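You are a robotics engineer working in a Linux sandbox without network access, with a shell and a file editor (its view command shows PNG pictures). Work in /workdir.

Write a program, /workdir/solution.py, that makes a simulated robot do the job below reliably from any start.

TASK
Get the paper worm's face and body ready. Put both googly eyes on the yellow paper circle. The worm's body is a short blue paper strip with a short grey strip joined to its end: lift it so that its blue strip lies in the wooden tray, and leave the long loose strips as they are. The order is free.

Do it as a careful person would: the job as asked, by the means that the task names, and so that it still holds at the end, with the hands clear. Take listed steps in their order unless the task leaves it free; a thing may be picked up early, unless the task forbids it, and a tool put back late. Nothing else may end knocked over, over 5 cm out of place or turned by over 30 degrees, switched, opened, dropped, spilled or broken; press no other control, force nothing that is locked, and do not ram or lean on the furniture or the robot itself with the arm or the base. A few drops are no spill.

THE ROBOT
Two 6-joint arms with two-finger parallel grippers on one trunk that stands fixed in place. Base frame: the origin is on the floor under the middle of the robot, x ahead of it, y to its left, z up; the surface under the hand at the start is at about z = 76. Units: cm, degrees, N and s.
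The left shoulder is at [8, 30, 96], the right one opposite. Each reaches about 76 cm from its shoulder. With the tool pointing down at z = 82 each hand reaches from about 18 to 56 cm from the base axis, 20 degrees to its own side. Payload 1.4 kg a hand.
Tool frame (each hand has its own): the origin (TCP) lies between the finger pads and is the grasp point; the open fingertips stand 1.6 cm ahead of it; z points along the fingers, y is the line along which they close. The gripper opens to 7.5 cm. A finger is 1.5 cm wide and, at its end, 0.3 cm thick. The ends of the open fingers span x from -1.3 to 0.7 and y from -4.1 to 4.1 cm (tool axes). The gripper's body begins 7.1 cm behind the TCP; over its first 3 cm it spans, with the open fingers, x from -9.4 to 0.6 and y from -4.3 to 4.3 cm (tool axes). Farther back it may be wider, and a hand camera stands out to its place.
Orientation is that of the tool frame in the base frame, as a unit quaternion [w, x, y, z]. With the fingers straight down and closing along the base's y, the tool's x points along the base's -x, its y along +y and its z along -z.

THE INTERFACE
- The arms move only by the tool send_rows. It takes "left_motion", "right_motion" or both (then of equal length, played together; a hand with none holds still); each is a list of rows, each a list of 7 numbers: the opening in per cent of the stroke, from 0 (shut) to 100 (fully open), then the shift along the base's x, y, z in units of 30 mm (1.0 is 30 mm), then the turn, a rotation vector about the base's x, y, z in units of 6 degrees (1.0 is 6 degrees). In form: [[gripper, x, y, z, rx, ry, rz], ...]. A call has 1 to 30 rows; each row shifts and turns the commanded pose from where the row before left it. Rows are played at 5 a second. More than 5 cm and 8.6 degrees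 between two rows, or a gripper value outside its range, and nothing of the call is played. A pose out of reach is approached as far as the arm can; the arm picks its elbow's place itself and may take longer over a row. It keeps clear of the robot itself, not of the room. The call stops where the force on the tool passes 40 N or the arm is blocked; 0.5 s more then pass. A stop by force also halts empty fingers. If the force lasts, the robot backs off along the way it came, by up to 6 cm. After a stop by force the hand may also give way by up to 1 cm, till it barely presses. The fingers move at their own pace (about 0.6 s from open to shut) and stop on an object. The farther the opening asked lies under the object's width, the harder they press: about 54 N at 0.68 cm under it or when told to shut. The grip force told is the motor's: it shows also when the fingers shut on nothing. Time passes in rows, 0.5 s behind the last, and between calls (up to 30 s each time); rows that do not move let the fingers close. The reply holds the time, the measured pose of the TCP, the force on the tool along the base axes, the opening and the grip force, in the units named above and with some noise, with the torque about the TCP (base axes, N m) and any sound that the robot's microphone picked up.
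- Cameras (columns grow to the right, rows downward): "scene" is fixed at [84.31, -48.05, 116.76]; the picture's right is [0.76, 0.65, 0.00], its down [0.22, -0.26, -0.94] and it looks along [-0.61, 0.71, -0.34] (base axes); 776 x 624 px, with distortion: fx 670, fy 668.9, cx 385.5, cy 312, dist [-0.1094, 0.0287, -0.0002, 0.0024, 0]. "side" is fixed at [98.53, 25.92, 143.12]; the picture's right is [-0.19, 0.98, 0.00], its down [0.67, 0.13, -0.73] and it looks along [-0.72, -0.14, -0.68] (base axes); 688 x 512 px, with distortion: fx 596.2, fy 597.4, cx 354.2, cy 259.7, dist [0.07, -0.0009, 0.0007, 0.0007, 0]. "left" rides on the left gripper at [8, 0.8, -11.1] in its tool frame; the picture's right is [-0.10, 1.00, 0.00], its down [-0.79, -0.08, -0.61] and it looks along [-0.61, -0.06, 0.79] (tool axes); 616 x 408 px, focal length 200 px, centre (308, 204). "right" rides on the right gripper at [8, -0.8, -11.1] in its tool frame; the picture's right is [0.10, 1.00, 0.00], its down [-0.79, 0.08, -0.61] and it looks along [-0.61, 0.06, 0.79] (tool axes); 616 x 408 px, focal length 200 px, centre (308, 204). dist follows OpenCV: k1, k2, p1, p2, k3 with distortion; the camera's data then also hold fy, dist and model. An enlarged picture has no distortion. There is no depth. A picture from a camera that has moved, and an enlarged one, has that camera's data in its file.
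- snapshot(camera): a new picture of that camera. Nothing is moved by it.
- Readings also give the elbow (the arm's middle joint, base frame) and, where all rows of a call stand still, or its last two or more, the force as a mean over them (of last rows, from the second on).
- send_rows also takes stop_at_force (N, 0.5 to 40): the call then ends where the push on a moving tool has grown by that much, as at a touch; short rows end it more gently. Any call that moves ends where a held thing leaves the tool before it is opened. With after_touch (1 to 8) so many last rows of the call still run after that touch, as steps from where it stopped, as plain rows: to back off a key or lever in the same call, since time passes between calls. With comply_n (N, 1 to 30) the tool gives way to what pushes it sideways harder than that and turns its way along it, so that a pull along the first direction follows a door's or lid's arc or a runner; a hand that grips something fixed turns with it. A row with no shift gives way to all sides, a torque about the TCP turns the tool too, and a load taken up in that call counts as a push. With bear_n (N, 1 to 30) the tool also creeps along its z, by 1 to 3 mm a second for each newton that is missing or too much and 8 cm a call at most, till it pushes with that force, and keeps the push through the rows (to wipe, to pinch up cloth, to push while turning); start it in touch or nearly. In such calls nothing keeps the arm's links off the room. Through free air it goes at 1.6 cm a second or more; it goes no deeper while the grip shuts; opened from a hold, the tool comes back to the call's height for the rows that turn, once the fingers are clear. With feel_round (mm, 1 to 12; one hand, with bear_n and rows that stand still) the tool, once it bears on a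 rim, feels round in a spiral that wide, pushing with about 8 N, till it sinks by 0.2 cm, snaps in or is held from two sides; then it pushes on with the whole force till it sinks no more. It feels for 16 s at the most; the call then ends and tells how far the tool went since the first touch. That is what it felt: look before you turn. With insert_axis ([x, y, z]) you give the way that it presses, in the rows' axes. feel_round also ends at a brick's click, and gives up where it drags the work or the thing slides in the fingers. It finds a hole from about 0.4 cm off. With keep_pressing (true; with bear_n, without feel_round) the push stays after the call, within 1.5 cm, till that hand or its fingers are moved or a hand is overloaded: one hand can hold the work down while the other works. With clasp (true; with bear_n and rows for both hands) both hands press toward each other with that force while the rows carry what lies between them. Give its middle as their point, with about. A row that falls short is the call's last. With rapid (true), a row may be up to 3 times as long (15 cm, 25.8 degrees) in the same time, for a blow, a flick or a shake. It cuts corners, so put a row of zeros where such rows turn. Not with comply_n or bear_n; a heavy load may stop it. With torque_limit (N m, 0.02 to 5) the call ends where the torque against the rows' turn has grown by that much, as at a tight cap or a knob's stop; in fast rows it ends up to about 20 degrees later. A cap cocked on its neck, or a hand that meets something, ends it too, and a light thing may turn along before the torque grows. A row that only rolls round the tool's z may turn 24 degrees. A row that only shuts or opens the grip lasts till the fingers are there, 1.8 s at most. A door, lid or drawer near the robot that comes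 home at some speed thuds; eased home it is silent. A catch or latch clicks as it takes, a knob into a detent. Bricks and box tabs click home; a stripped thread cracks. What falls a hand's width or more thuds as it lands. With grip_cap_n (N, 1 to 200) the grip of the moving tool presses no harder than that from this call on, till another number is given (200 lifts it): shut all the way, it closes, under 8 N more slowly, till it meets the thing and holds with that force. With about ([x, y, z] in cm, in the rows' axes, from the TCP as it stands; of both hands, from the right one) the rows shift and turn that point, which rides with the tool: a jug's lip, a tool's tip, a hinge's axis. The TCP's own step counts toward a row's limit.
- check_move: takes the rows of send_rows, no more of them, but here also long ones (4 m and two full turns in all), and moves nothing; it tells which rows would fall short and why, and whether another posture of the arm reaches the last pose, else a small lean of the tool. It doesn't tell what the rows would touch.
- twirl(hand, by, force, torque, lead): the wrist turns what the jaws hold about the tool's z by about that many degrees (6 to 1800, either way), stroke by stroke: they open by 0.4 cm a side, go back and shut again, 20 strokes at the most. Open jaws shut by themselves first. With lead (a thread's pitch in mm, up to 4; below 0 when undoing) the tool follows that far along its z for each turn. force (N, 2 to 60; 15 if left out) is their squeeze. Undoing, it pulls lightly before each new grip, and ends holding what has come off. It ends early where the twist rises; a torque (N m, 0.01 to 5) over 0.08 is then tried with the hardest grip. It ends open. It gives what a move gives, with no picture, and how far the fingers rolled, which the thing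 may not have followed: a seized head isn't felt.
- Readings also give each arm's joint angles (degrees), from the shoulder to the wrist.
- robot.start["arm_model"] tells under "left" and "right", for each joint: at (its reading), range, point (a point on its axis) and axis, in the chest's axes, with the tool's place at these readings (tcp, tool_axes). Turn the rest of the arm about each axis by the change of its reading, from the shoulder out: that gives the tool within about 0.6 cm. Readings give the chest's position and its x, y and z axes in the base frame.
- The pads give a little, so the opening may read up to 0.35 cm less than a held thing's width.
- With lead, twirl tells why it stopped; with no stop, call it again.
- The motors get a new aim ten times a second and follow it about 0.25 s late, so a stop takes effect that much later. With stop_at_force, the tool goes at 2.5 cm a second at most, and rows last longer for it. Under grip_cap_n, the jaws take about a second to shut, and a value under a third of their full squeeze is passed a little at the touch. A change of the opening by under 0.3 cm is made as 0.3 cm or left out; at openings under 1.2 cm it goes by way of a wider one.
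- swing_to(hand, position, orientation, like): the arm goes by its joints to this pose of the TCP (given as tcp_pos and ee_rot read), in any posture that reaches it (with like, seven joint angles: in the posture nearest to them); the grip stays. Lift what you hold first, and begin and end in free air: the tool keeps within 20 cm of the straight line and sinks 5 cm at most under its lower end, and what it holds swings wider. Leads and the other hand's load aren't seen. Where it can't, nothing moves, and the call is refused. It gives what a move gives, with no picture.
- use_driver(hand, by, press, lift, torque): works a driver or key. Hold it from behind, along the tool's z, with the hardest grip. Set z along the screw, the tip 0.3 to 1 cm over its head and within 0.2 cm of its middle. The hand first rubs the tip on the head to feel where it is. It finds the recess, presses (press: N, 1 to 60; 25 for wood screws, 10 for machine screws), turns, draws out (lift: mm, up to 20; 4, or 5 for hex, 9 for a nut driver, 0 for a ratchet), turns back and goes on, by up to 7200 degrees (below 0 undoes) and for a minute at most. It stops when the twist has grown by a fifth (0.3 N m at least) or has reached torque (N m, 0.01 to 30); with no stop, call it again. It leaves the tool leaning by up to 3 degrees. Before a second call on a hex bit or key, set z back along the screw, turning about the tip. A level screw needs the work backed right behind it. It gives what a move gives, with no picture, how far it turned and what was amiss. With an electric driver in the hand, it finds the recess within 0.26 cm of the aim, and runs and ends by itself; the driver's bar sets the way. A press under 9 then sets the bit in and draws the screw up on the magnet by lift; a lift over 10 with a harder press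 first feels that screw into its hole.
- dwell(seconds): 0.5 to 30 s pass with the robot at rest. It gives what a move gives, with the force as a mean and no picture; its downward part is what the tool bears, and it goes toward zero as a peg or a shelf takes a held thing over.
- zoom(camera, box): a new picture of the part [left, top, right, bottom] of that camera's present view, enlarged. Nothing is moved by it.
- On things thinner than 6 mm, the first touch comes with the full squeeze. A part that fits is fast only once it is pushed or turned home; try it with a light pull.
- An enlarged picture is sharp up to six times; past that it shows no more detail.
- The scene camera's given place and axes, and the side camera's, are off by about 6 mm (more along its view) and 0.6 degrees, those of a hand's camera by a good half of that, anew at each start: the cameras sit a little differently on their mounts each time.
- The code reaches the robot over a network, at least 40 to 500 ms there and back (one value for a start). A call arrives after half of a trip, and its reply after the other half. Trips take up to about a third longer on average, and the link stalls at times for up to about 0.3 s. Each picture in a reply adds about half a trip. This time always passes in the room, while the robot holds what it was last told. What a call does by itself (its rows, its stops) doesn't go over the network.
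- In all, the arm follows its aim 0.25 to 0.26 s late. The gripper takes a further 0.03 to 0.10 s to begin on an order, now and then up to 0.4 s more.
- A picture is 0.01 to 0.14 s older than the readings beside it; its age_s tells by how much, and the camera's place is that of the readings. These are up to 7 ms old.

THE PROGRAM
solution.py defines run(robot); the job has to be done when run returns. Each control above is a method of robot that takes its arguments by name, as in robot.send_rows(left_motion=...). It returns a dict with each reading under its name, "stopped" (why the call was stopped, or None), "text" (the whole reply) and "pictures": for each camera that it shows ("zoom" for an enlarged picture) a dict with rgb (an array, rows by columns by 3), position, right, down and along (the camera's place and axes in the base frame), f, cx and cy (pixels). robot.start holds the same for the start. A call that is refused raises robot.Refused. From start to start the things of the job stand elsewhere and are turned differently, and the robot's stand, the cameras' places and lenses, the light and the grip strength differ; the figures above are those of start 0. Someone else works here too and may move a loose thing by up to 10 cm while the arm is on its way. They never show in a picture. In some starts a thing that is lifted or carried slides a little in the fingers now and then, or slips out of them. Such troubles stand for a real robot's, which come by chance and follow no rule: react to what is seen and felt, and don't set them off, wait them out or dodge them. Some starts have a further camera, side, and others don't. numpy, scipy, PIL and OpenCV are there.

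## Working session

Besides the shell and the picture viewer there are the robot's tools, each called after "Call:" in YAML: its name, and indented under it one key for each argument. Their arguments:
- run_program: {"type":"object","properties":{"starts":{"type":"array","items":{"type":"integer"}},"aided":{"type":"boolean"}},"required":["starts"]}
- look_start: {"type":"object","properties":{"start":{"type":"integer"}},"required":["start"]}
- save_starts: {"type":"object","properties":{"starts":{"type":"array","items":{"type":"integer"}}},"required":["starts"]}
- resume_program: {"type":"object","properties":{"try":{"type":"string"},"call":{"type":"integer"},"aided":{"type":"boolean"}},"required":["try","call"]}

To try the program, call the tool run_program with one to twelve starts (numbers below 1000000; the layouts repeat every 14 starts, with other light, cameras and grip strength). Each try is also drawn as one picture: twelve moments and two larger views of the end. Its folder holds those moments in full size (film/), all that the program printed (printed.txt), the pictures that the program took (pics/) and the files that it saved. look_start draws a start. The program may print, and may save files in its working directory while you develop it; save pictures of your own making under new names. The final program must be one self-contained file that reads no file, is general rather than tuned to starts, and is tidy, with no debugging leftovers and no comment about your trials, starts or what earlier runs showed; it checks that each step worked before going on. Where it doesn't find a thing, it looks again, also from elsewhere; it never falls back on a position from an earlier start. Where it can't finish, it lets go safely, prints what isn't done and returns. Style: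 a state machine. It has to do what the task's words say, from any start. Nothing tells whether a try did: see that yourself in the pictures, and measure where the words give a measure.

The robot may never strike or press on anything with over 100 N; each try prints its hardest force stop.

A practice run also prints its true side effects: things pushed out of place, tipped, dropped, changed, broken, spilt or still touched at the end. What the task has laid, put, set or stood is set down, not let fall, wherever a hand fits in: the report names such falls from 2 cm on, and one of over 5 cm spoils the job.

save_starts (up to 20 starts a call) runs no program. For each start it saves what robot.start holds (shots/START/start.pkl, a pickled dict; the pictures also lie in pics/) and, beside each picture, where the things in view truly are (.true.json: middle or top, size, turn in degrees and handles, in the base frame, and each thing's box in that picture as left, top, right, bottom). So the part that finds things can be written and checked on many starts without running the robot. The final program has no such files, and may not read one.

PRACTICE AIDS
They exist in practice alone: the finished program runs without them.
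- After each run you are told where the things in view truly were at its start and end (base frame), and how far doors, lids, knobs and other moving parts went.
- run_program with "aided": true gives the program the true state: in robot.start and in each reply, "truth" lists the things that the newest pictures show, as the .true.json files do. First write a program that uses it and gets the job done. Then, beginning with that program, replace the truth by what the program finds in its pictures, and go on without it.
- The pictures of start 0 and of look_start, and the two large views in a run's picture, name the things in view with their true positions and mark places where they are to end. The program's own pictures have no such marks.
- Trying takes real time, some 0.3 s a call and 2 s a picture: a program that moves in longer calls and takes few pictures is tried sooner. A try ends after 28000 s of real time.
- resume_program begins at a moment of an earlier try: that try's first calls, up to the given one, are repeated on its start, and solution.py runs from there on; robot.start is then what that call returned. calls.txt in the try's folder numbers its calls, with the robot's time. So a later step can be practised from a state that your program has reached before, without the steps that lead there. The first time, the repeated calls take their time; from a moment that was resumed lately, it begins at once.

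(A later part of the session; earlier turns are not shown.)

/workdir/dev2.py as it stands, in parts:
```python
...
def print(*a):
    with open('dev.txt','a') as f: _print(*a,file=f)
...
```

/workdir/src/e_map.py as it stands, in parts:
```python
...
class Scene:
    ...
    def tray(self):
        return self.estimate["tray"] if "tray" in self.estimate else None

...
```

Call:
run_program:
  starts: [310002,310003,310004,310005,310006,310007,310008,310009,310010,310011,310012,310013]
  aided: false

```text
start 310002: the program ran to its end; ended at 138 s after 81 calls; force stops 0; side effects: none; picture: runs/033_start310002/film.png
truly, at the start (base frame, cm): googly eye middle [34.0, 2.0, 76.2], turned -90.0 degrees; paper circle middle [43.0, -2.0, 76.0], its own corners [[41.1, -0.1, 76.0], [41.1, -3.9, 76.0], [44.9, -3.9, 76.0], [44.9, -0.1, 76.0]], 100% lying open; googly eye middle [34.0, -6.0, 76.2], turned -90.0 degrees; folded paper strip middle [64.4, 11.8, 76.4], its own corners [[53.7, 9.1, 76.0], [68.9, 11.1, 76.2], [72.1, 14.5, 76.3], [53.6, 11.8, 76.1]], 94% lying open; wooden tray top [34.0, 26.2, 76.5], turned 87.0 degrees; wooden tray middle [34.0, 26.2, 77.2], turned 87.0 degrees; glue cap middle [64.0, -22.0, 83.4], turned -90.0 degrees; glue stick middle [64.0, -22.0, 80.3], turned -90.0 degrees; pen cap middle [54.7, 45.5, 76.6], turned -171.0 degrees; glue stick knob middle [64.0, -22.0, 76.6], turned to -0.0 degrees (shut 0.0, open 360.0); paper strip middle [68.8, 25.9, 76.1], its own corners [[83.7, 24.6, 76.2], [54.4, 29.6, 76.2], [53.9, 26.9, 76.1], [83.2, 22.1, 76.1]], 100% lying open; paper strip middle [69.1, 26.8, 76.1], its own corners [[84.0, 27.8, 76.3], [54.3, 28.1, 76.1], [54.3, 25.5, 76.1], [84.0, 25.6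, 76.2]], 100% lying open; folded paper strip middle [71.0, 18.8, 76.5], its own corners [[70.7, 27.1, 76.3], [68.8, 10.9, 76.2], [71.8, 14.5, 76.3], [74.1, 29.4, 76.1]], 94% lying open; paper strip middle [69.2, 29.6, 76.0], its own corners [[84.1, 30.7, 76.1], [54.3, 30.9, 76.1], [54.3, 28.3, 76.1], [84.0, 28.1, 76.1]], 100% lying open; paper strip middle [69.2, 32.2, 76.1], its own corners [[84.0, 33.1, 76.1], [54.3, 33.5, 76.2], [54.3, 31.0, 76.2], [84.1, 30.9, 76.1]], 100% lying open; paper strip middle [68.6, 33.2, 76.1], its own corners [[83.0, 36.2, 76.1], [53.7, 32.5, 76.1], [54.2, 29.9, 76.3], [83.6, 33.6, 76.0]], 100% lying open
truly, at the end (base frame, cm): googly eye middle [42.3, -1.1, 76.2], turned -90.0 degrees; paper circle middle [42.9, -1.9, 76.0], its own corners [[41.0, 0.0, 76.0], [41.0, -3.8, 76.0], [44.8, -3.8, 76.0], [44.9, 0.0, 76.0]], 100% lying open; googly eye middle [43.9, -3.0, 76.2], turned -130.0 degrees; folded paper strip middle [34.8, 24.3, 77.4], its own corners [[28.6, 33.3, 76.5], [35.9, 19.7, 77.4], [40.0, 18.0, 78.4], [31.1, 34.4, 76.6]], 95% lying open; wooden tray top [34.0, 26.2, 76.5], turned 87.0 degrees; wooden tray middle [34.0, 26.2, 77.2], turned 87.0 degrees; folded paper strip middle [43.6, 20.6, 77.9], its own corners [[51.1, 23.8, 76.8], [35.6, 19.8, 77.3], [40.0, 18.3, 78.3], [54.3, 21.3, 76.1]], 92% lying open
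truly, parts that move: glue stick knob turns from 0 (shut) to 360 (open) degrees: -0 at the start, -0 to -0 on the way, -0 at the end; peg's sprung half turns from 0 (shut) to 14 (open) degrees: -0 at the start, -0 to -0 on the way, -0 at the end

start 310003: the program ran to its end; ended at 142 s after 86 calls; force stops 0; side effects: none; picture: runs/033_start310003/film.png
truly, at the start (base frame, cm): googly eye middle [29.0, 2.0, 76.2], turned -90.0 degrees; paper circle middle [38.0, -2.0, 76.0], its own corners [[36.1, -0.1, 76.0], [36.1, -3.9, 76.0], [39.9, -3.9, 76.0], [39.9, -0.1, 76.0]], 100% lying open; googly eye middle [29.0, -6.0, 76.2], turned -90.0 degrees; folded paper strip middle [59.4, 11.8, 76.4], its own corners [[48.7, 9.1, 76.0], [63.9, 11.1, 76.2], [67.1, 14.5, 76.3], [48.6, 11.8, 76.1]], 94% lying open; wooden tray top [37.1, 18.4, 76.5], turned -3.0 degrees; wooden tray middle [37.1, 18.4, 77.2], turned -3.0 degrees; glue cap middle [59.0, -22.0, 83.4], turned -90.0 degrees; glue stick middle [59.0, -22.0, 80.3], turned -90.0 degrees; glue stick knob middle [59.0, -22.0, 76.6], turned to -0.0 degrees (shut 0.0, open 360.0); paper strip middle [63.8, 25.9, 76.1], its own corners [[78.7, 24.7, 76.2], [49.4, 29.6, 76.2], [48.9, 26.9, 76.1], [78.2, 22.1, 76.1]], 100% lying open; paper strip middle [64.1, 26.8, 76.1], its own corners [[79.0, 27.9, 76.3], [49.3, 28.1, 76.1], [49.3, 25.5, 76.1], [79.0, 25.7, 76.2]], 100% lying open; pen cap middle [49.6, 45.5, 76.6], turned -171.0 degrees; folded paper strip middle [66.0, 18.8, 76.5], its own corners [[65.7, 27.1, 76.3], [63.8, 10.9, 76.2], [66.8, 14.5, 76.3], [69.1, 29.4, 76.1]], 94% lying open; paper strip middle [64.1, 29.6, 76.0], its own corners [[79.0, 30.7, 76.1], [49.3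, 30.9, 76.1], [49.3, 28.3, 76.1], [79.0, 28.1, 76.1]], 100% lying open; paper strip middle [63.7, -4.5, 76.1], its own corners [[73.0, 7.3, 76.1], [52.8, -14.6, 76.1], [54.6, -16.4, 76.1], [74.8, 5.5, 76.1]], 100% lying open; paper strip middle [64.1, 32.3, 76.1], its own corners [[79.0, 33.1, 76.1], [49.3, 33.5, 76.2], [49.3, 31.0, 76.2], [79.0, 30.9, 76.1]], 100% lying open
truly, at the end (base frame, cm): googly eye middle [37.2, -1.1, 76.2], turned -91.0 degrees; paper circle middle [38.0, -2.0, 76.0], its own corners [[36.1, -0.1, 76.0], [36.1, -3.9, 76.0], [39.9, -3.9, 76.0], [39.9, -0.1, 76.0]], 100% lying open; googly eye middle [39.0, -3.2, 76.3], turned -78.0 degrees; folded paper strip middle [37.9, 18.2, 77.1], its own corners [[27.8, 22.8, 76.5], [41.2, 14.9, 76.6], [45.6, 15.5, 78.0], [29.5, 25.0, 76.6]], 96% lying open; wooden tray top [37.1, 18.4, 76.5], turned -3.0 degrees; wooden tray middle [37.1, 18.4, 77.2], turned -3.0 degrees; folded paper strip middle [47.3, 19.5, 77.8], its own corners [[52.2, 26.0, 77.1], [41.0, 14.9, 76.5], [45.4, 15.7, 77.9], [56.2, 25.4, 76.4]], 93% lying open; glue cap middle [59.0, -22.0, 83.4], turned -90.0 degrees
truly, parts that move: glue stick knob turns from 0 (shut) to 360 (open) degrees: -0 at the start, -0 to -0 on the way, -0 at the end; peg's sprung half turns from 0 (shut) to 14 (open) degrees: -0 at the start, -0 to -0 on the way, -0 at the end

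start 310004: the program ran to its end; ended at 131 s after 74 calls; force stops 0; side effects: none; picture: runs/033_start310004/film.png
truly, at the start (base frame, cm): googly eye middle [29.0, 7.0, 76.2], turned -90.0 degrees; paper circle middle [38.0, 3.0, 76.0], its own corners [[36.1, 4.9, 76.0], [36.1, 1.1, 76.0], [39.9, 1.1, 76.0], [39.9, 4.9, 76.0]], 100% lying open; googly eye middle [29.0, -1.0, 76.2], turned -90.0 degrees; folded paper strip middle [59.4, 16.8, 76.4], its own corners [[48.7, 14.1, 76.0], [63.9, 16.1, 76.2], [67.1, 19.5, 76.3], [48.6, 16.8, 76.1]], 94% lying open; wooden tray top [28.8, 21.6, 76.5], turned 92.0 degrees; wooden tray middle [28.8, 21.6, 77.2], turned 92.0 degrees; glue cap middle [59.0, -17.0, 83.4], turned -90.0 degrees; glue stick middle [59.0, -17.0, 80.3], turned -90.0 degrees; glue stick knob middle [59.0, -17.0, 76.6], turned to -0.0 degrees (shut 0.0, open 360.0); paper strip middle [63.7, 0.4, 76.1], its own corners [[73.0, 12.2, 76.1], [52.8, -9.6, 76.1], [54.6, -11.4, 76.1], [74.8, 10.5, 76.1]], 100% lying open; paper strip middle [68.6, -1.6, 76.1], its own corners [[76.6, 11.1, 76.3], [58.6, -12.6, 76.2], [60.6, -14.2, 76.1], [78.7, 9.4, 76.0]], 100% lying open
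truly, at the end (base frame, cm): googly eye middle [37.1, 3.4, 76.2], turned -88.0 degrees; paper circle middle [37.8, 2.8, 76.0], its own corners [[35.9, 4.7, 76.0], [35.8, 0.9, 76.0], [39.6, 0.8, 76.0], [39.7, 4.6, 76.0]], 100% lying open; googly eye middle [38.7, 1.9, 76.2], turned -83.0 degrees; folded paper strip middle [29.4, 19.7, 77.3], its own corners [[22.6, 28.3, 76.5], [30.8, 15.3, 77.1], [35.0, 13.8, 78.3], [25.0, 29.5, 76.6]], 96% lying open; wooden tray top [28.8, 21.6, 76.5], turned 92.0 degrees; wooden tray middle [28.8, 21.6, 77.2], turned 92.0 degrees; folded paper strip middle [38.4, 16.6, 77.9], its own corners [[45.6, 20.3, 76.9], [30.6, 15.3, 77.0], [34.9, 14.0, 78.2], [49.0, 18.1, 76.1]], 93% lying open
truly, parts that move: glue stick knob turns from 0 (shut) to 360 (open) degrees: -0 at the start, -0 to -0 on the way, -0 at the end; peg's sprung half turns from 0 (shut) to 14 (open) degrees: -0 at the start, -0 to -0 on the way, -0 at the end

start 310005: the program ran to its end; ended at 153 s after 78 calls; force stops 0; side effects: none; picture: runs/033_start310005/film.png
truly, at the start (base frame, cm): googly eye middle [29.0, 7.0, 76.2], turned -90.0 degrees; paper circle middle [38.0, 3.0, 76.0], its own corners [[36.1, 4.9, 76.0], [36.1, 1.1, 76.0], [39.9, 1.1, 76.0], [39.9, 4.9, 76.0]], 100% lying open; googly eye middle [29.0, -1.0, 76.2], turned -90.0 degrees; folded paper strip middle [59.4, 16.8, 76.4], its own corners [[48.7, 14.1, 76.0], [63.9, 16.1, 76.2], [67.1, 19.5, 76.3], [48.6, 16.8, 76.1]], 94% lying open; wooden tray top [30.0, 21.3, 76.5], turned 93.0 degrees; wooden tray middle [30.0, 21.3, 77.2], turned 93.0 degrees; pen cap middle [49.6, 50.5, 76.6], turned -171.0 degrees; paper strip middle [63.8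, 30.9, 76.1], its own corners [[78.7, 29.7, 76.2], [49.4, 34.6, 76.2], [48.9, 31.9, 76.1], [78.2, 27.1, 76.1]], 100% lying open; paper strip middle [64.1, 31.8, 76.1], its own corners [[79.0, 32.9, 76.3], [49.3, 33.1, 76.1], [49.3, 30.5, 76.1], [79.0, 30.7, 76.2]], 100% lying open; paper strip middle [64.1, 34.6, 76.0], its own corners [[79.0, 35.7, 76.1], [49.3, 35.9, 76.1], [49.3, 33.3, 76.1], [79.0, 33.1, 76.1]], 100% lying open; paper strip middle [64.1, 37.3, 76.1], its own corners [[79.0, 38.1, 76.1], [49.3, 38.5, 76.2], [49.3, 36.0, 76.2], [79.0, 35.9, 76.1]], 100% lying open; paper strip middle [63.6, 38.2, 76.1], its own corners [[78.0, 41.2, 76.1], [48.7, 37.5, 76.1], [49.1, 34.9, 76.3], [78.6, 38.6, 76.0]], 100% lying open; felt pen middle [48.8, 55.9, 76.6], turned -171.0 degrees; paper strip middle [63.6, 40.0, 76.1], its own corners [[77.4, 44.8, 76.1], [49.0, 37.7, 76.1], [49.7, 35.2, 76.0], [78.1, 42.2, 76.1]], 100% lying open; glue cap middle [59.0, -17.0, 83.4], turned -90.0 degrees; folded paper strip middle [66.0, 23.8, 76.5], its own corners [[65.7, 32.1, 76.3], [63.8, 15.9, 76.2], [66.8, 19.5, 76.3], [69.1, 34.4, 76.1]], 94% lying open
truly, at the end (base frame, cm): googly eye middle [38.9, 1.6, 76.2], turned -89.0 degrees; paper circle middle [37.6, 2.7, 76.0], its own corners [[35.8, 4.7, 76.0], [35.7, 0.9, 76.0], [39.5, 0.8, 76.0], [39.6, 4.6, 76.0]], 100% lying open; googly eye middle [37.1, 3.5, 76.2], turned -81.0 degrees; folded paper strip middle [30.5, 19.9, 77.3], its own corners [[23.2, 28.0, 76.5], [32.2, 15.5, 77.1], [36.5, 14.3, 78.4], [25.5, 29.4, 76.6]], 96% lying open; wooden tray top [30.0, 21.3, 76.5], turned 93.0 degrees; wooden tray middle [30.0, 21.3, 77.2], turned 93.0 degrees; folded paper strip middle [39.7, 17.4, 77.9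], its own corners [[46.7, 21.5, 76.9], [32.0, 15.6, 77.1], [36.4, 14.6, 78.2], [50.2, 19.5, 76.1]], 92% lying open
truly, parts that move: peg's sprung half turns from 0 (shut) to 14 (open) degrees: -0 at the start, -0 to -0 on the way, -0 at the end; glue stick knob turns from 0 (shut) to 360 (open) degrees: -0 at the start, -0 to -0 on the way, -0 at the end

start 310006: the program ran to its end; ended at 138 s after 79 calls; force stops 0; side effects: none; picture: runs/033_start310006/film.png
truly, at the start (base frame, cm): googly eye middle [39.0, 7.0, 76.2], turned -90.0 degrees; paper circle middle [48.0, 3.0, 76.0], its own corners [[46.1, 4.9, 76.0], [46.1, 1.1, 76.0], [49.9, 1.1, 76.0], [49.9, 4.9, 76.0]], 100% lying open; googly eye middle [39.0, -1.0, 76.2], turned -90.0 degrees; folded paper strip middle [69.4, 16.8, 76.4], its own corners [[58.7, 14.1, 76.0], [73.9, 16.1, 76.2], [77.1, 19.4, 76.3], [58.6, 16.8, 76.1]], 94% lying open; wooden tray top [47.0, 19.4, 76.5], turned -165.0 degrees; wooden tray middle [47.0, 19.4, 77.2], turned -165.0 degrees; pen cap middle [59.7, 50.5, 76.6], turned -171.0 degrees
truly, at the end (base frame, cm): googly eye middle [47.1, 3.4, 76.2], turned -71.0 degrees; paper circle middle [47.8, 2.6, 76.0], its own corners [[46.0, 4.6, 76.0], [45.8, 0.8, 76.0], [49.6, 0.7, 76.0], [49.8, 4.5, 76.0]], 100% lying open; googly eye middle [49.3, 1.6, 76.2], turned -109.0 degrees; folded paper strip middle [48.0, 19.6, 77.1], its own corners [[37.1, 20.7, 76.5], [52.2, 17.5, 76.6], [56.2, 19.4, 78.1], [37.9, 23.3, 76.6]], 96% lying open; wooden tray top [47.0, 19.4, 76.5], turned -165.0 degrees; wooden tray middle [47.0, 19.4, 77.2], turned -165.0 degrees
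truly, parts that move: glue stick knob turns from 0 (shut) to 360 (open) degrees: -0 at the start, -0 to -0 on the way, -0 at the end

start 310007: the program ran to its end; ended at 124 s after 74 calls; force stops 0; side effects: none; picture: runs/033_start310007/film.png
truly, at the start (base frame, cm): googly eye middle [29.0, 12.0, 76.2], turned -90.0 degrees; paper circle middle [38.0, 8.0, 76.0], its own corners [[36.1, 9.9, 76.0], [36.1, 6.1, 76.0], [39.9, 6.1, 76.0], [39.9, 9.9, 76.0]], 100% lying open; googly eye middle [29.0, 4.0, 76.2], turned -90.0 degrees; folded paper strip middle [59.4, 21.8, 76.4], its own corners [[48.7, 19.1, 76.0], [63.9, 21.1, 76.2], [67.1, 24.5, 76.3], [48.6, 21.8, 76.1]], 94% lying open; wooden tray top [36.1, 25.2, 76.5], turned 170.0 degrees; wooden tray middle [36.1, 25.2, 77.2], turned 170.0 degrees; glue cap middle [59.0, -12.0, 83.4], turned -90.0 degrees; glue stick middle [59.0, -12.0, 80.3], turned -90.0 degrees; glue stick knob middle [59.0, -12.0, 76.6], turned to -0.0 degrees (shut 0.0, open 360.0); paper strip middle [63.8, 35.9, 76.1], its own corners [[78.7, 34.6, 76.2], [49.4, 39.6, 76.2], [49.0, 36.9, 76.1], [78.2, 32.1, 76.1]], 100% lying open; paper slip middle [51.5, -32.0, 76.0], its own corners [[47.4, -27.0, 76.0], [48.2, -37.5, 76.0], [55.5, -37.0, 76.0], [54.8, -26.5, 76.0]], 100% lying open; paper strip middle [63.7, 5.4, 76.1], its own corners [[73.0, 17.2, 76.1], [52.8, -4.6, 76.1], [54.6, -6.4, 76.1], [74.8, 15.5, 76.1]], 100% lying open; folded paper strip middle [66.0, 28.8, 76.5], its own corners [[65.7, 37.1, 76.3], [63.8, 20.9, 76.2], [66.8, 24.5, 76.3], [69.1, 39.4, 76.1]], 94% lying open; paper strip middle [64.1, 36.8, 76.1], its own corners [[79.0, 37.8, 76.3], [49.3, 38.1, 76.1],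 [49.3, 35.5, 76.1], [79.0, 35.6, 76.2]], 100% lying open; pen cap middle [49.7, 55.5, 76.6], turned -171.0 degrees; paper strip middle [64.2, 39.6, 76.0], its own corners [[79.1, 40.7, 76.1], [49.3, 40.9, 76.1], [49.3, 38.3, 76.1], [79.0, 38.1, 76.1]], 100% lying open
truly, at the end (base frame, cm): googly eye middle [37.0, 8.6, 76.2], turned -79.0 degrees; paper circle middle [38.0, 8.1, 76.0], its own corners [[36.0, 10.0, 76.0], [36.1, 6.1, 76.0], [39.9, 6.1, 76.0], [39.9, 10.0, 76.0]], 100% lying open; googly eye middle [39.1, 7.2, 76.2], turned -71.0 degrees; folded paper strip middle [37.0, 24.3, 77.1], its own corners [[27.5, 29.8, 76.5], [39.9, 20.6, 76.6], [44.3, 20.7, 78.1], [29.3, 31.9, 76.6]], 97% lying open; wooden tray top [36.1, 25.2, 76.5], turned 170.0 degrees; wooden tray middle [36.1, 25.2, 77.2], turned 170.0 degrees; folded paper strip middle [46.5, 24.5, 77.8], its own corners [[52.1, 30.3, 76.9], [39.7, 20.6, 76.5], [44.1, 20.9, 78.0], [56.0, 29.2, 76.1]], 93% lying open
truly, parts that move: glue stick knob turns from 0 (shut) to 360 (open) degrees: -0 at the start, -0 to -0 on the way, -0 at the end; peg's sprung half turns from 0 (shut) to 14 (open) degrees: -0 at the start, -0 to -0 on the way, -0 at the end

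start 310008: the program ran to its end; ended at 141 s after 81 calls; force stops 0; side effects: none; picture: runs/033_start310008/film.png
truly, at the start (base frame, cm): googly eye middle [39.0, 2.0, 76.2], turned -90.0 degrees; paper circle middle [48.0, -2.0, 76.0], its own corners [[46.1, -0.1, 76.0], [46.1, -3.9, 76.0], [49.9, -3.9, 76.0], [49.9, -0.1, 76.0]], 100% lying open; googly eye middle [39.0, -6.0, 76.2], turned -90.0 degrees; folded paper strip middle [69.4, 11.8, 76.4], its own corners [[58.7, 9.1, 76.0], [73.9, 11.1, 76.2], [77.1, 14.5, 76.3], [58.6, 11.8, 76.1]], 94% lying open; wooden tray top [47.3, 23.2, 76.5], turned -178.0 degrees; wooden tray middle [47.3, 23.2, 77.2], turned -178.0 degrees; glue cap middle [69.0, -22.0, 83.4], turned -90.0 degrees; glue stick middle [69.0, -22.0, 80.3], turned -90.0 degrees; glue stick knob middle [69.0, -22.0, 76.6], turned to -0.0 degrees (shut 0.0, open 360.0)
truly, at the end (base frame, cm): googly eye middle [47.3, -1.4, 76.2], turned 25.0 degrees; paper circle middle [48.2, -2.2, 76.0], its own corners [[46.2, -0.4, 76.0], [46.4, -4.2, 76.0], [50.2, -4.0, 76.0], [49.9, -0.2, 76.0]], 100% lying open; googly eye middle [49.2, -3.1, 76.2], turned -80.0 degrees; folded paper strip middle [48.5, 22.5, 77.1], its own corners [[38.6, 27.2, 76.5], [51.8, 19.2, 76.6], [56.2, 19.6, 78.1], [40.2, 29.4, 76.6]], 96% lying open; wooden tray top [47.3, 23.2, 76.5], turned -178.0 degrees; wooden tray middle [47.3, 23.2, 77.2], turned -178.0 degrees
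truly, parts that move: glue stick knob turns from 0 (shut) to 360 (open) degrees: -0 at the start, -0 to -0 on the way, -0 at the end; peg's sprung half turns from 0 (shut) to 14 (open) degrees: -0 at the start, -0 to -0 on the way, -0 at the end

start 310009: the program ran to its end; ended at 156 s after 80 calls; force stops 0; side effects: none; picture: runs/033_start310009/film.png
truly, at the start (base frame, cm): googly eye middle [39.0, -3.0, 76.2], turned -90.0 degrees; paper circle middle [48.0, -7.0, 76.0], its own corners [[46.1, -5.1, 76.0], [46.1, -8.9, 76.0], [49.9, -8.9, 76.0], [49.9, -5.1, 76.0]], 100% lying open; googly eye middle [39.0, -11.0, 76.2], turned -90.0 degrees; folded paper strip middle [69.4, 6.8, 76.4], its own corners [[58.7, 4.1, 76.0], [73.9, 6.1, 76.2], [77.1, 9.4, 76.3], [58.6, 6.8, 76.1]], 94% lying open; wooden tray top [46.0, 14.5, 76.5], turned 67.0 degrees; wooden tray middle [46.0, 14.5, 77.2], turned 67.0 degrees; glue cap middle [69.0, -27.0, 83.4], turned -90.0 degrees; paper strip middle [73.7, -9.6, 76.1], its own corners [[83.0, 2.2, 76.1], [62.8, -19.6, 76.1], [64.6, -21.4, 76.1], [84.8, 0.5, 76.1]], 100% lying open; paper slip middle [61.5, -47.0, 76.0], its own corners [[57.4, -42.0, 76.0], [58.2, -52.5, 76.0], [65.5, -52.0, 76.0], [64.8, -41.5, 76.0]], 100% lying open
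truly, at the end (base frame, cm): googly eye middle [49.6, -5.9, 76.2], turned -100.0 degrees; paper circle middle [48.4, -6.6, 76.0], its own corners [[46.5, -4.7, 76.0], [46.5, -8.5, 76.0], [50.3, -8.5, 76.0], [50.3, -4.7, 76.0]], 100% lying open; googly eye middle [47.0, -7.6, 76.2], turned -157.0 degrees; folded paper strip middle [46.3, 15.3, 77.1], its own corners [[38.8, 7.3, 76.5], [50.5, 17.4, 76.6], [51.3, 21.7, 78.1], [37.2, 9.5, 76.6]], 96% lying open; wooden tray top [46.0, 14.5, 76.5], turned 67.0 degrees; folded paper strip middle [48.1, 24.7, 77.8], its own corners [[43.5, 31.3, 76.9], [50.4, 17.2, 76.5], [51.1, 21.6, 78.0], [45.4, 34.9, 76.1]], 91% lying open
truly, parts that move: peg's sprung half turns from 0 (shut) to 14 (open) degrees: -0 at the start, -0 to -0 on the way, -0 at the end; glue stick knob turns from 0 (shut) to 360 (open) degrees: -0 at the start, -0 to -0 on the way, -0 at the end

start 310010: the program ran to its end; ended at 140 s after 85 calls; force stops 0; side effects: none; picture: runs/033_start310010/film.png
truly, at the start (base frame, cm): googly eye middle [34.0, 12.0, 76.2], turned -90.0 degrees; paper circle middle [43.0, 8.0, 76.0], its own corners [[41.1, 9.9, 76.0], [41.1, 6.1, 76.0], [44.9, 6.1, 76.0], [44.9, 9.9, 76.0]], 100% lying open; googly eye middle [34.0, 4.0, 76.2], turned -90.0 degrees; folded paper strip middle [64.4, 21.8, 76.4], its own corners [[53.7, 19.1, 76.0], [68.9, 21.1, 76.2], [72.1, 24.5, 76.3], [53.6, 21.8, 76.1]], 94% lying open; wooden tray top [42.2, 37.1, 76.5], turned 9.0 degrees; wooden tray middle [42.2, 37.1, 77.2], turned 9.0 degrees; pen cap middle [54.7, 55.5, 76.6], turned -171.0 degrees; glue cap middle [64.0, -12.0, 83.4], turned -90.0 degrees; glue stick middle [64.0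, -12.0, 80.3], turned -90.0 degrees; paper strip middle [68.8, 35.9, 76.1], its own corners [[83.7, 34.6, 76.2], [54.4, 39.6, 76.2], [54.0, 36.9, 76.1], [83.2, 32.1, 76.1]], 100% lying open; paper strip middle [69.1, 36.8, 76.1], its own corners [[84.0, 37.8, 76.3], [54.3, 38.1, 76.1], [54.3, 35.5, 76.1], [84.0, 35.6, 76.2]], 100% lying open; glue stick knob middle [64.0, -12.0, 76.6], turned to -0.0 degrees (shut 0.0, open 360.0); folded paper strip middle [71.0, 28.8, 76.5], its own corners [[70.7, 37.1, 76.3], [68.8, 20.9, 76.2], [71.8, 24.5, 76.3], [74.1, 39.4, 76.1]], 94% lying open; paper strip middle [69.2, 39.6, 76.0], its own corners [[84.1, 40.7, 76.1], [54.3, 40.9, 76.1], [54.3, 38.3, 76.1], [84.0, 38.1, 76.1]], 100% lying open; paper strip middle [69.2, 42.2, 76.1], its own corners [[84.0, 43.1, 76.1], [54.3, 43.5, 76.2], [54.3, 41.0, 76.2], [84.1, 40.9, 76.1]], 100% lying open; paper strip middle [68.6, 43.2, 76.1], its own corners [[83.0, 46.2, 76.1], [53.7, 42.5, 76.1], [54.2, 39.9, 76.3], [83.6, 43.6, 76.0]], 100% lying open
truly, at the end (base frame, cm): googly eye middle [41.7, 8.7, 76.2], turned -89.0 degrees; paper circle middle [42.7, 7.9, 76.0], its own corners [[40.8, 9.8, 76.0], [40.9, 6.0, 76.0], [44.7, 6.0, 76.0], [44.6, 9.8, 76.0]], 100% lying open; googly eye middle [43.3, 7.4, 76.2], turned -79.0 degrees; folded paper strip middle [43.4, 37.0, 77.1], its own corners [[32.6, 38.9, 76.5], [47.5, 34.6, 76.6], [51.5, 36.2, 78.2], [33.6, 41.4, 76.6]], 96% lying open; wooden tray top [42.2, 37.1, 76.5], turned 9.0 degrees; wooden tray middle [42.2, 37.1, 77.2], turned 9.0 degrees
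truly, parts that move: glue stick knob turns from 0 (shut) to 360 (open) degrees: -0 at the start, -0 to -0 on the way, -0 at the end; peg's sprung half turns from 0 (shut) to 14 (open) degrees: -0 at the start, -0 to -0 on the way, -0 at the end

start 310011: the program ran to its end; ended at 128 s after 71 calls; force stops 0; side effects: none; picture: runs/033_start310011/film.png
truly, at the start (base frame, cm): googly eye middle [24.0, 17.0, 76.2], turned -90.0 degrees; paper circle middle [33.0, 13.0, 76.0], its own corners [[31.1, 14.9, 76.0], [31.1, 11.1, 76.0], [34.9, 11.1, 76.0], [34.9, 14.9, 76.0]], 100% lying open; googly eye middle [24.0, 9.0, 76.2], turned -90.0 degrees; folded paper strip middle [54.4, 26.8, 76.4], its own corners [[43.7, 24.1, 76.0], [58.9, 26.1, 76.2], [62.1, 29.5, 76.3], [43.6, 26.8, 76.1]], 94% lying open; wooden tray top [32.9, 28.4, 76.5], turned -84.0 degrees; wooden tray middle [32.9, 28.4, 77.2], turned -84.0 degrees; glue cap middle [54.0, -7.0, 83.4], turned -90.0 degrees; glue stick middle [54.0, -7.0, 80.3], turned -90.0 degrees; glue stick knob middle [54.0, -7.0, 76.6], turned to -0.0 degrees (shut 0.0, open 360.0); paper strip middle [58.7, 10.4, 76.1], its own corners [[68.0, 22.2, 76.1], [47.8, 0.4, 76.1], [49.6, -1.4, 76.1], [69.8, 20.5, 76.1]], 100% lying open; paper strip middle [58.8, 40.9, 76.1], its own corners [[73.7, 39.6, 76.2], [44.4, 44.6, 76.2], [44.0, 41.9, 76.1], [73.2, 37.1, 76.1]], 100% lying open; pen cap middle [44.7, 60.5, 76.6], turned -171.0 degrees; paper strip middle [59.1, 41.8, 76.1], its own corners [[74.0, 42.8, 76.3], [44.3, 43.1, 76.1], [44.3, 40.5, 76.1], [74.0, 40.6, 76.2]], 100% lying open; paper slip middle [46.5, -27.0, 76.0], its own corners [[42.4, -22.0, 76.0], [43.2, -32.5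, 76.0], [50.6, -32.0, 76.0], [49.8, -21.5, 76.0]], 100% lying open; folded paper strip middle [61.0, 33.8, 76.5], its own corners [[60.7, 42.1, 76.3], [58.8, 25.9, 76.2], [61.8, 29.5, 76.3], [64.1, 44.4, 76.1]], 94% lying open; paper strip middle [59.2, 44.6, 76.0], its own corners [[74.1, 45.7, 76.1], [44.3, 45.9, 76.1], [44.3, 43.3, 76.1], [74.0, 43.1, 76.1]], 100% lying open
truly, at the end (base frame, cm): googly eye middle [32.0, 13.7, 76.2], turned -40.0 degrees; paper circle middle [32.9, 13.0, 76.0], its own corners [[31.1, 15.0, 76.0], [31.0, 11.2, 76.0], [34.8, 11.1, 76.0], [34.9, 14.9, 76.0]], 100% lying open; googly eye middle [33.8, 12.5, 76.2], turned -40.0 degrees; folded paper strip middle [33.8, 26.4, 77.4], its own corners [[26.2, 34.3, 76.5], [35.6, 22.1, 77.3], [39.9, 21.0, 78.4], [28.5, 35.8, 76.6]], 96% lying open; wooden tray top [32.9, 28.4, 76.5], turned -84.0 degrees; wooden tray middle [32.9, 28.4, 77.2], turned -84.0 degrees; folded paper strip middle [43.1, 24.2, 77.9], its own corners [[49.9, 28.5, 76.8], [35.3, 22.2, 77.2], [39.8, 21.3, 78.3], [53.5, 26.6, 76.1]], 94% lying open; paper slip middle [46.5, -27.0, 76.0], its own corners [[42.4, -22.0, 76.0], [43.2, -32.5, 76.0], [50.6, -32.0, 76.0], [49.8, -21.5, 76.0]], 100% lying open; wooden disc middle [48.0, -38.0, 76.3], turned -90.0 degrees
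truly, parts that move: glue stick knob turns from 0 (shut) to 360 (open) degrees: -0 at the start, -0 to -0 on the way, -0 at the end

start 310012: the program ran to its end; ended at 130 s after 80 calls; force stops 0; side effects: none; picture: runs/033_start310012/film.png
truly, at the start (base frame, cm): googly eye middle [29.0, 7.0, 76.2], turned -90.0 degrees; paper circle middle [38.0, 3.0, 76.0], its own corners [[36.1, 4.9, 76.0], [36.1, 1.1, 76.0], [39.9, 1.1, 76.0], [39.9, 4.9, 76.0]], 100% lying open; googly eye middle [29.0, -1.0, 76.2], turned -90.0 degrees; folded paper strip middle [59.4, 16.8, 76.4], its own corners [[48.7, 14.1, 76.0], [63.9, 16.1, 76.2], [67.1, 19.5, 76.3], [48.6, 16.8, 76.1]], 94% lying open; wooden tray top [38.4, 31.1, 76.5], turned -85.0 degrees; wooden tray middle [38.4, 31.1, 77.2], turned -85.0 degrees; pen cap middle [49.7, 50.5, 76.6], turned -171.0 degrees; glue cap middle [59.0, -17.0, 83.4], turned -90.0 degrees; glue stick middle [59.0, -17.0, 80.3], turned -90.0 degrees; glue stick knob middle [59.0, -17.0, 76.6], turned to -0.0 degrees (shut 0.0, open 360.0); felt pen middle [48.8, 55.9, 76.6], turned -171.0 degrees; paper strip middle [63.8, 30.9, 76.1], its own corners [[78.7, 29.6, 76.2], [49.4, 34.6, 76.2], [49.0, 31.9, 76.1], [78.2, 27.1, 76.1]], 100% lying open; paper strip middle [64.1, 31.8, 76.1], its own corners [[79.0, 32.8, 76.3], [49.3, 33.1, 76.1], [49.3, 30.5, 76.1], [79.0, 30.6, 76.2]], 100% lying open; paper strip middle [64.2, 37.2, 76.1], its own corners [[79.0, 38.1, 76.1], [49.3, 38.5, 76.2], [49.3, 36.0, 76.2], [79.1, 35.9, 76.1]], 100% lying open; paper strip middle [63.6, 38.2, 76.1], its own corners [[78.0, 41.2, 76.1], [48.7, 37.5, 76.1], [49.2, 34.9, 76.3], [78.6, 38.6, 76.0]], 100%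 lying open; paper strip middle [64.2, 34.6, 76.0], its own corners [[79.1, 35.7, 76.1], [49.3, 35.9, 76.1], [49.3, 33.3, 76.1], [79.0, 33.1, 76.1]], 100% lying open
truly, at the end (base frame, cm): googly eye middle [36.6, 3.8, 76.2], turned -89.0 degrees; paper circle middle [37.4, 2.8, 76.0], its own corners [[35.5, 4.8, 76.0], [35.5, 0.9, 76.0], [39.3, 0.9, 76.0], [39.3, 4.7, 76.0]], 100% lying open; googly eye middle [37.9, 2.2, 76.2], turned -82.0 degrees; folded paper strip middle [38.6, 32.2, 77.1], its own corners [[36.6, 21.4, 76.5], [41.1, 36.3, 76.6], [39.5, 40.3, 78.2], [34.1, 22.4, 76.6]], 96% lying open; wooden tray top [38.4, 31.1, 76.5], turned -85.0 degrees; folded paper strip middle [35.1, 41.1, 77.8], its own corners [[27.7, 44.3, 76.8], [41.2, 36.1, 76.5], [39.3, 40.1, 78.1], [27.3, 48.3, 76.1]], 92% lying open; wooden tray middle [38.4, 31.1, 77.2], turned -85.0 degrees; glue cap middle [59.0, -17.0, 83.4], turned -90.0 degrees
truly, parts that move: glue stick knob turns from 0 (shut) to 360 (open) degrees: -0 at the start, -0 to -0 on the way, -0 at the end; peg's sprung half turns from 0 (shut) to 14 (open) degrees: -0 at the start, -0 to -0 on the way, -0 at the end

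start 310013: the program ran to its end; ended at 127 s after 71 calls; force stops 0; side effects: none; picture: runs/033_start310013/film.png
truly, at the start (base frame, cm): googly eye middle [39.0, 7.0, 76.2], turned -90.0 degrees; paper circle middle [48.0, 3.0, 76.0], its own corners [[46.1, 4.9, 76.0], [46.1, 1.1, 76.0], [49.9, 1.1, 76.0], [49.9, 4.9, 76.0]], 100% lying open; googly eye middle [39.0, -1.0, 76.2], turned -90.0 degrees; folded paper strip middle [69.4, 16.8, 76.4], its own corners [[58.7, 14.1, 76.0], [73.9, 16.1, 76.2], [77.1, 19.4, 76.3], [58.6, 16.8, 76.1]], 94% lying open; wooden tray top [47.0, 20.9, 76.5], turned 101.0 degrees; wooden tray middle [47.0, 20.9, 77.2], turned 101.0 degrees; pen cap middle [59.7, 50.5, 76.6], turned -171.0 degrees; felt pen middle [58.8, 55.9, 76.6], turned -171.0 degrees; paper strip middle [73.8, 30.9, 76.1], its own corners [[88.7, 29.6, 76.2], [59.4, 34.6, 76.2], [59.0, 31.9, 76.1], [88.2, 27.1, 76.1]], 100% lying open; paper strip middle [74.1, 31.8, 76.1], its own corners [[89.0, 32.8, 76.3], [59.3, 33.1, 76.1], [59.3, 30.5, 76.1], [89.0, 30.6, 76.2]], 100% lying open; paper strip middle [74.2, 34.6, 76.0], its own corners [[89.1, 35.7, 76.1], [59.3, 35.9, 76.1], [59.3, 33.3, 76.1], [89.0, 33.1, 76.1]], 100% lying open; paper strip middle [74.2, 37.2, 76.1], its own corners [[89.0, 38.1, 76.1], [59.3, 38.5, 76.2], [59.3, 36.0, 76.2], [89.1, 35.9, 76.1]], 100% lying open; paper strip middle [73.6, 38.2, 76.1], its own corners [[88.0, 41.2, 76.1], [58.7, 37.5, 76.1], [59.2, 34.9, 76.3], [88.6, 38.6, 76.0]], 100% lying open; paper strip middle [73.6, 40.0, 76.1], its own corners [[87.5, 44.8, 76.1], [59.0, 37.7, 76.1], [59.7, 35.2, 76.0], [88.1, 42.2, 76.1]], 100% lying open; folded paper strip middle [76.0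, 23.8, 76.5], its own corners [[75.7, 32.1, 76.3], [73.8, 15.9, 76.2], [76.8, 19.5, 76.3], [79.1, 34.4, 76.1]], 94% lying open
truly, at the end (base frame, cm): googly eye middle [46.2, 3.5, 76.2], turned -169.0 degrees; paper circle middle [47.8, 2.6, 76.0], its own corners [[45.9, 4.5, 76.0], [45.9, 0.7, 76.0], [49.7, 0.7, 76.0], [49.7, 4.5, 76.0]], 100% lying open; googly eye middle [49.0, 1.9, 76.2], turned -120.0 degrees; folded paper strip middle [47.5, 19.8, 77.3], its own corners [[39.2, 27.1, 76.5], [49.6, 15.7, 77.0], [54.0, 14.9, 78.3], [41.4, 28.8, 76.6]], 95% lying open; wooden tray top [47.0, 20.9, 76.5], turned 101.0 degrees
truly, parts that move: glue stick knob turns from 0 (shut) to 360 (open) degrees: -0 at the start, -0 to -0 on the way, -0 at the end
Setback in place_eye: the left arm stopped: stopped in row 28 (left hand): the held thing left the tool; the commanded pose is now the measured one
```

```bash
cd /workdir && cat loose.py | head -20; ls runs/033_start310013 runs/033_start310013/film; cat runs/033_start*/printed.txt; cat > meas.py <<'E'
import numpy as np
R={ # circle, eye, eye, tray(x,y,yaw), blue corners
2:([42.9,-1.9],[42.3,-1.1],[43.9,-3.0],[34,26.2,87],[[28.6,33.3],[35.9,19.7],[40,18],[31.1,34.4]]),
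3:([38,-2],[37.2,-1.1],[39,-3.2],[37.1,18.4,-3],[[27.8,22.8],[41.2,14.9],[45.6,15.5],[29.5,25]]),
4:([37.8,2.8],[37.1,3.4],[38.7,1.9],[28.8,21.6,92],[[22.6,28.3],[30.8,15.3],[35,13.8],[25,29.5]]),
5:([37.6,2.7],[38.9,1.6],[37.1,3.5],[30,21.3,93],[[23.2,28],[32.2,15.5],[36.5,14.3],[25.5,29.4]]),
6:([47.8,2.6],[47.1,3.4],[49.3,1.6],[47,19.4,-165],[[37.1,20.7],[52.2,17.5],[56.2,19.4],[37.9,23.3]]),
7:([38,8.1],[37,8.6],[39.1,7.2],[36.1,25.2,170],[[27.5,29.8],[39.9,20.6],[44.3,20.7],[29.3,31.9]]),
8:([48.2,-2.2],[47.3,-1.4],[49.2,-3.1],[47.3,23.2,-178],[[38.6,27.2],[51.8,19.2],[56.2,19.6],[40.2,29.4]]),
9:([48.4,-6.6],[49.6,-5.9],[47,-7.6],[46,14.5,67],[[38.8,7.3],[50.5,17.4],[51.3,21.7],[37.2,9.5]]),
10:([42.7,7.9],[41.7,8.7],[43.3,7.4],[42.2,37.1,9],[[32.6,38.9],[47.5,34.6],[51.5,36.2],[33.6,41.4]]),
11:([32.9,13],[32,13.7],[33.8,12.5],[32.9,28.4,-84],[[26.2,34.3],[35.6,22.1],[39.9,21],[28.5,35.8]]),
12:([37.4,2.8],[36.6,3.8],[37.9,2.2],[38.4,31.1,-85],[[36.6,21.4],[41.1,36.3],[39.5,40.3],[34.1,22.4]]),
13:([47.8,2.6],[46.2,3.5],[49,1.9],[47,20.9,101],[[39.2,27.1],[49.6,15.7],[54,14.9],[41.4,28.8]])}
for k,(c,a,b,t,K) in R.items():
    h=np.radians(t[2]);d=np.array(K)-t[:2];L=np.c_[d@[np.cos(h),np.sin(h)],d@[-np.sin(h),np.cos(h)]]
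    print(310000+k,'eyes off centre %.1f %.1f'%(np.linalg.norm(np.subtract(a,c)),np.linalg.norm(np.subtract(b,c))),' strip beyond inner wall %.2f'%(abs(L)-[9.5,6.5]).max())
E
python3 meas.py
```

```text
import pickle,numpy as np,glob,sys
for d in sys.argv[1:]:
    L=pickle.load(open(d+'/log.pkl','rb'))
    seen=[]
    T=[(0,L['start'].get('truth',[]))]+[(v['n'],v['truth']) for v in L['views']]
    for n,t in T:
        for x in t:
            if x['name']=='paper strip' and 'own_corners' in x:
                k=np.array(x['own_corners'])
                best=min(seen,key=lambda s:np.abs(s['last']-k).max(),default=None)
                if best is not None and np.abs(best['last']-k).max()<0.6: best['last']=k;best['end']=n
                else: seen.append(dict(first=k,last=k,n=n,end=n))
    o=[]
    for s in seen[12:]+[]:
        pass
    for s in seen:
        for q in seen:
            if q['end']<s['n'] and np.abs(q['last']-s['first']).max()<4 and len(seen)>12 and q['end']<35: o.append((q['end'],s['n'],(s['last']-q['first'])[:,:2].round(1).tolist(),q['first'][:,:2].round().tolist()))
    print(d,len(seen),o)
runs/033_start310013:
calls.txt
film
film.png
pics
printed.txt
solution.py

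runs/033_start310013/film:
00_0s.png
01_13s.png
02_19s.png
03_30s.png
04_46s.png
05_61s.png
06_68s.png
07_82s.png
08_98s.png
09_109s.png
10_115s.png
11_127s.png
Setback in place_eye: the left arm stopped: stopped in row 28 (left hand): the held thing left the tool; the commanded pose is now the measured one
310002 eyes off centre 1.0 1.5  strip beyond inner wall -0.08
310003 eyes off centre 1.2 1.6  strip beyond inner wall 0.02
310004 eyes off centre 0.9 1.3  strip beyond inner wall -0.54
310005 eyes off centre 1.7 0.9  strip beyond inner wall -0.06
310006 eyes off centre 1.1 1.8  strip beyond inner wall -0.27
310007 eyes off centre 1.1 1.4  strip beyond inner wall -0.23
310008 eyes off centre 1.2 1.3  strip beyond inner wall -0.06
310009 eyes off centre 1.4 1.7  strip beyond inner wall -0.06
310010 eyes off centre 1.3 0.8  strip beyond inner wall -0.30
310011 eyes off centre 1.1 1.0  strip beyond inner wall -0.31
310012 eyes off centre 1.3 0.8  strip beyond inner wall 0.01
310013 eyes off centre 1.8 1.4  strip beyond inner wall -0.03
```

View /workdir/runs/033_start310013/film.png

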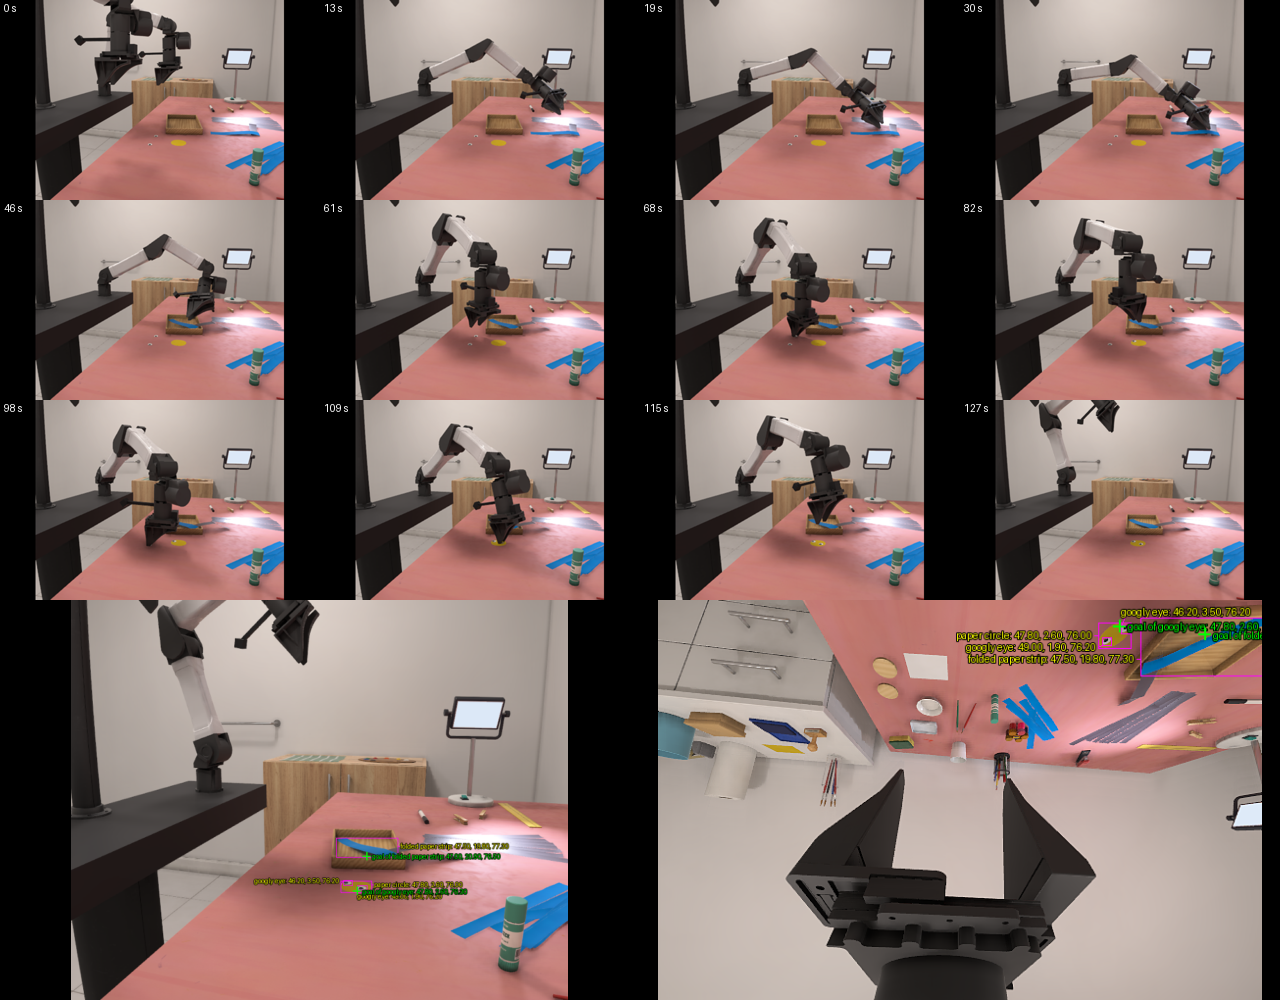

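```bash
cd /workdir && cut -c1-150 runs/033_start310013/calls.txt | sed -n '28,72p'; ls runs/033_start310013/pics | tail -12; python3 - <<'E'
import cv2,glob,numpy as np
ims=[]
for d in sorted(glob.glob('runs/033_start*')):
    f=sorted(glob.glob(d+'/pics/*left.png')+glob.glob(d+'/pics/*right.png'))[-1]
    im=cv2.imread(f)[:230,70:546].copy();cv2.putText(im,d[-6:],(5,15),0,.5,(0,255,255));ims.append(im)
cv2.imwrite('v/a.png',np.vstack([np.hstack(ims[i:i+3]) for i in range(0,12,3)]))
E
```

```text
28 50.7 s snapshot
29 56.0 s send_rows
30 56.0 s snapshot
31 56.2 s snapshot
32 59.9 s send_rows
33 61.1 s send_rows
34 61.2 s snapshot
35 62.4 s send_rows
36 64.8 s send_rows
37 64.9 s snapshot
38 68.1 s send_rows
39 69.9 s send_rows
40 76.4 s send_rows
41 78.2 s send_rows
42 80.4 s send_rows
43 82.2 s send_rows
44 84.3 s send_rows
45 84.3 s snapshot
46 84.6 s snapshot
47 89.8 s send_rows
48 91.0 s send_rows
49 91.1 s snapshot
50 92.3 s send_rows
51 94.7 s send_rows
52 94.8 s snapshot
53 98.0 s send_rows
54 99.8 s send_rows
55 103.2 s send_rows
56 103.3 s snapshot
57 104.3 s send_rows
58 105.3 s send_rows
59 106.3 s send_rows
60 108.7 s send_rows
61 109.7 s send_rows
62 111.5 s send_rows
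63 113.7 s send_rows
64 115.1 s send_rows
65 117.5 s send_rows
66 118.6 s send_rows
67 118.7 s snapshot
68 119.9 s send_rows
69 123.9 s send_rows
70 124.0 s snapshot
71 127.1 s send_rows
058_side.json
058_side.png
062_left.json
062_left.png
065_left.json
065_left.png
070_left.json
070_left.png
084_left.json
084_left.png
088_left.json
088_left.png
```

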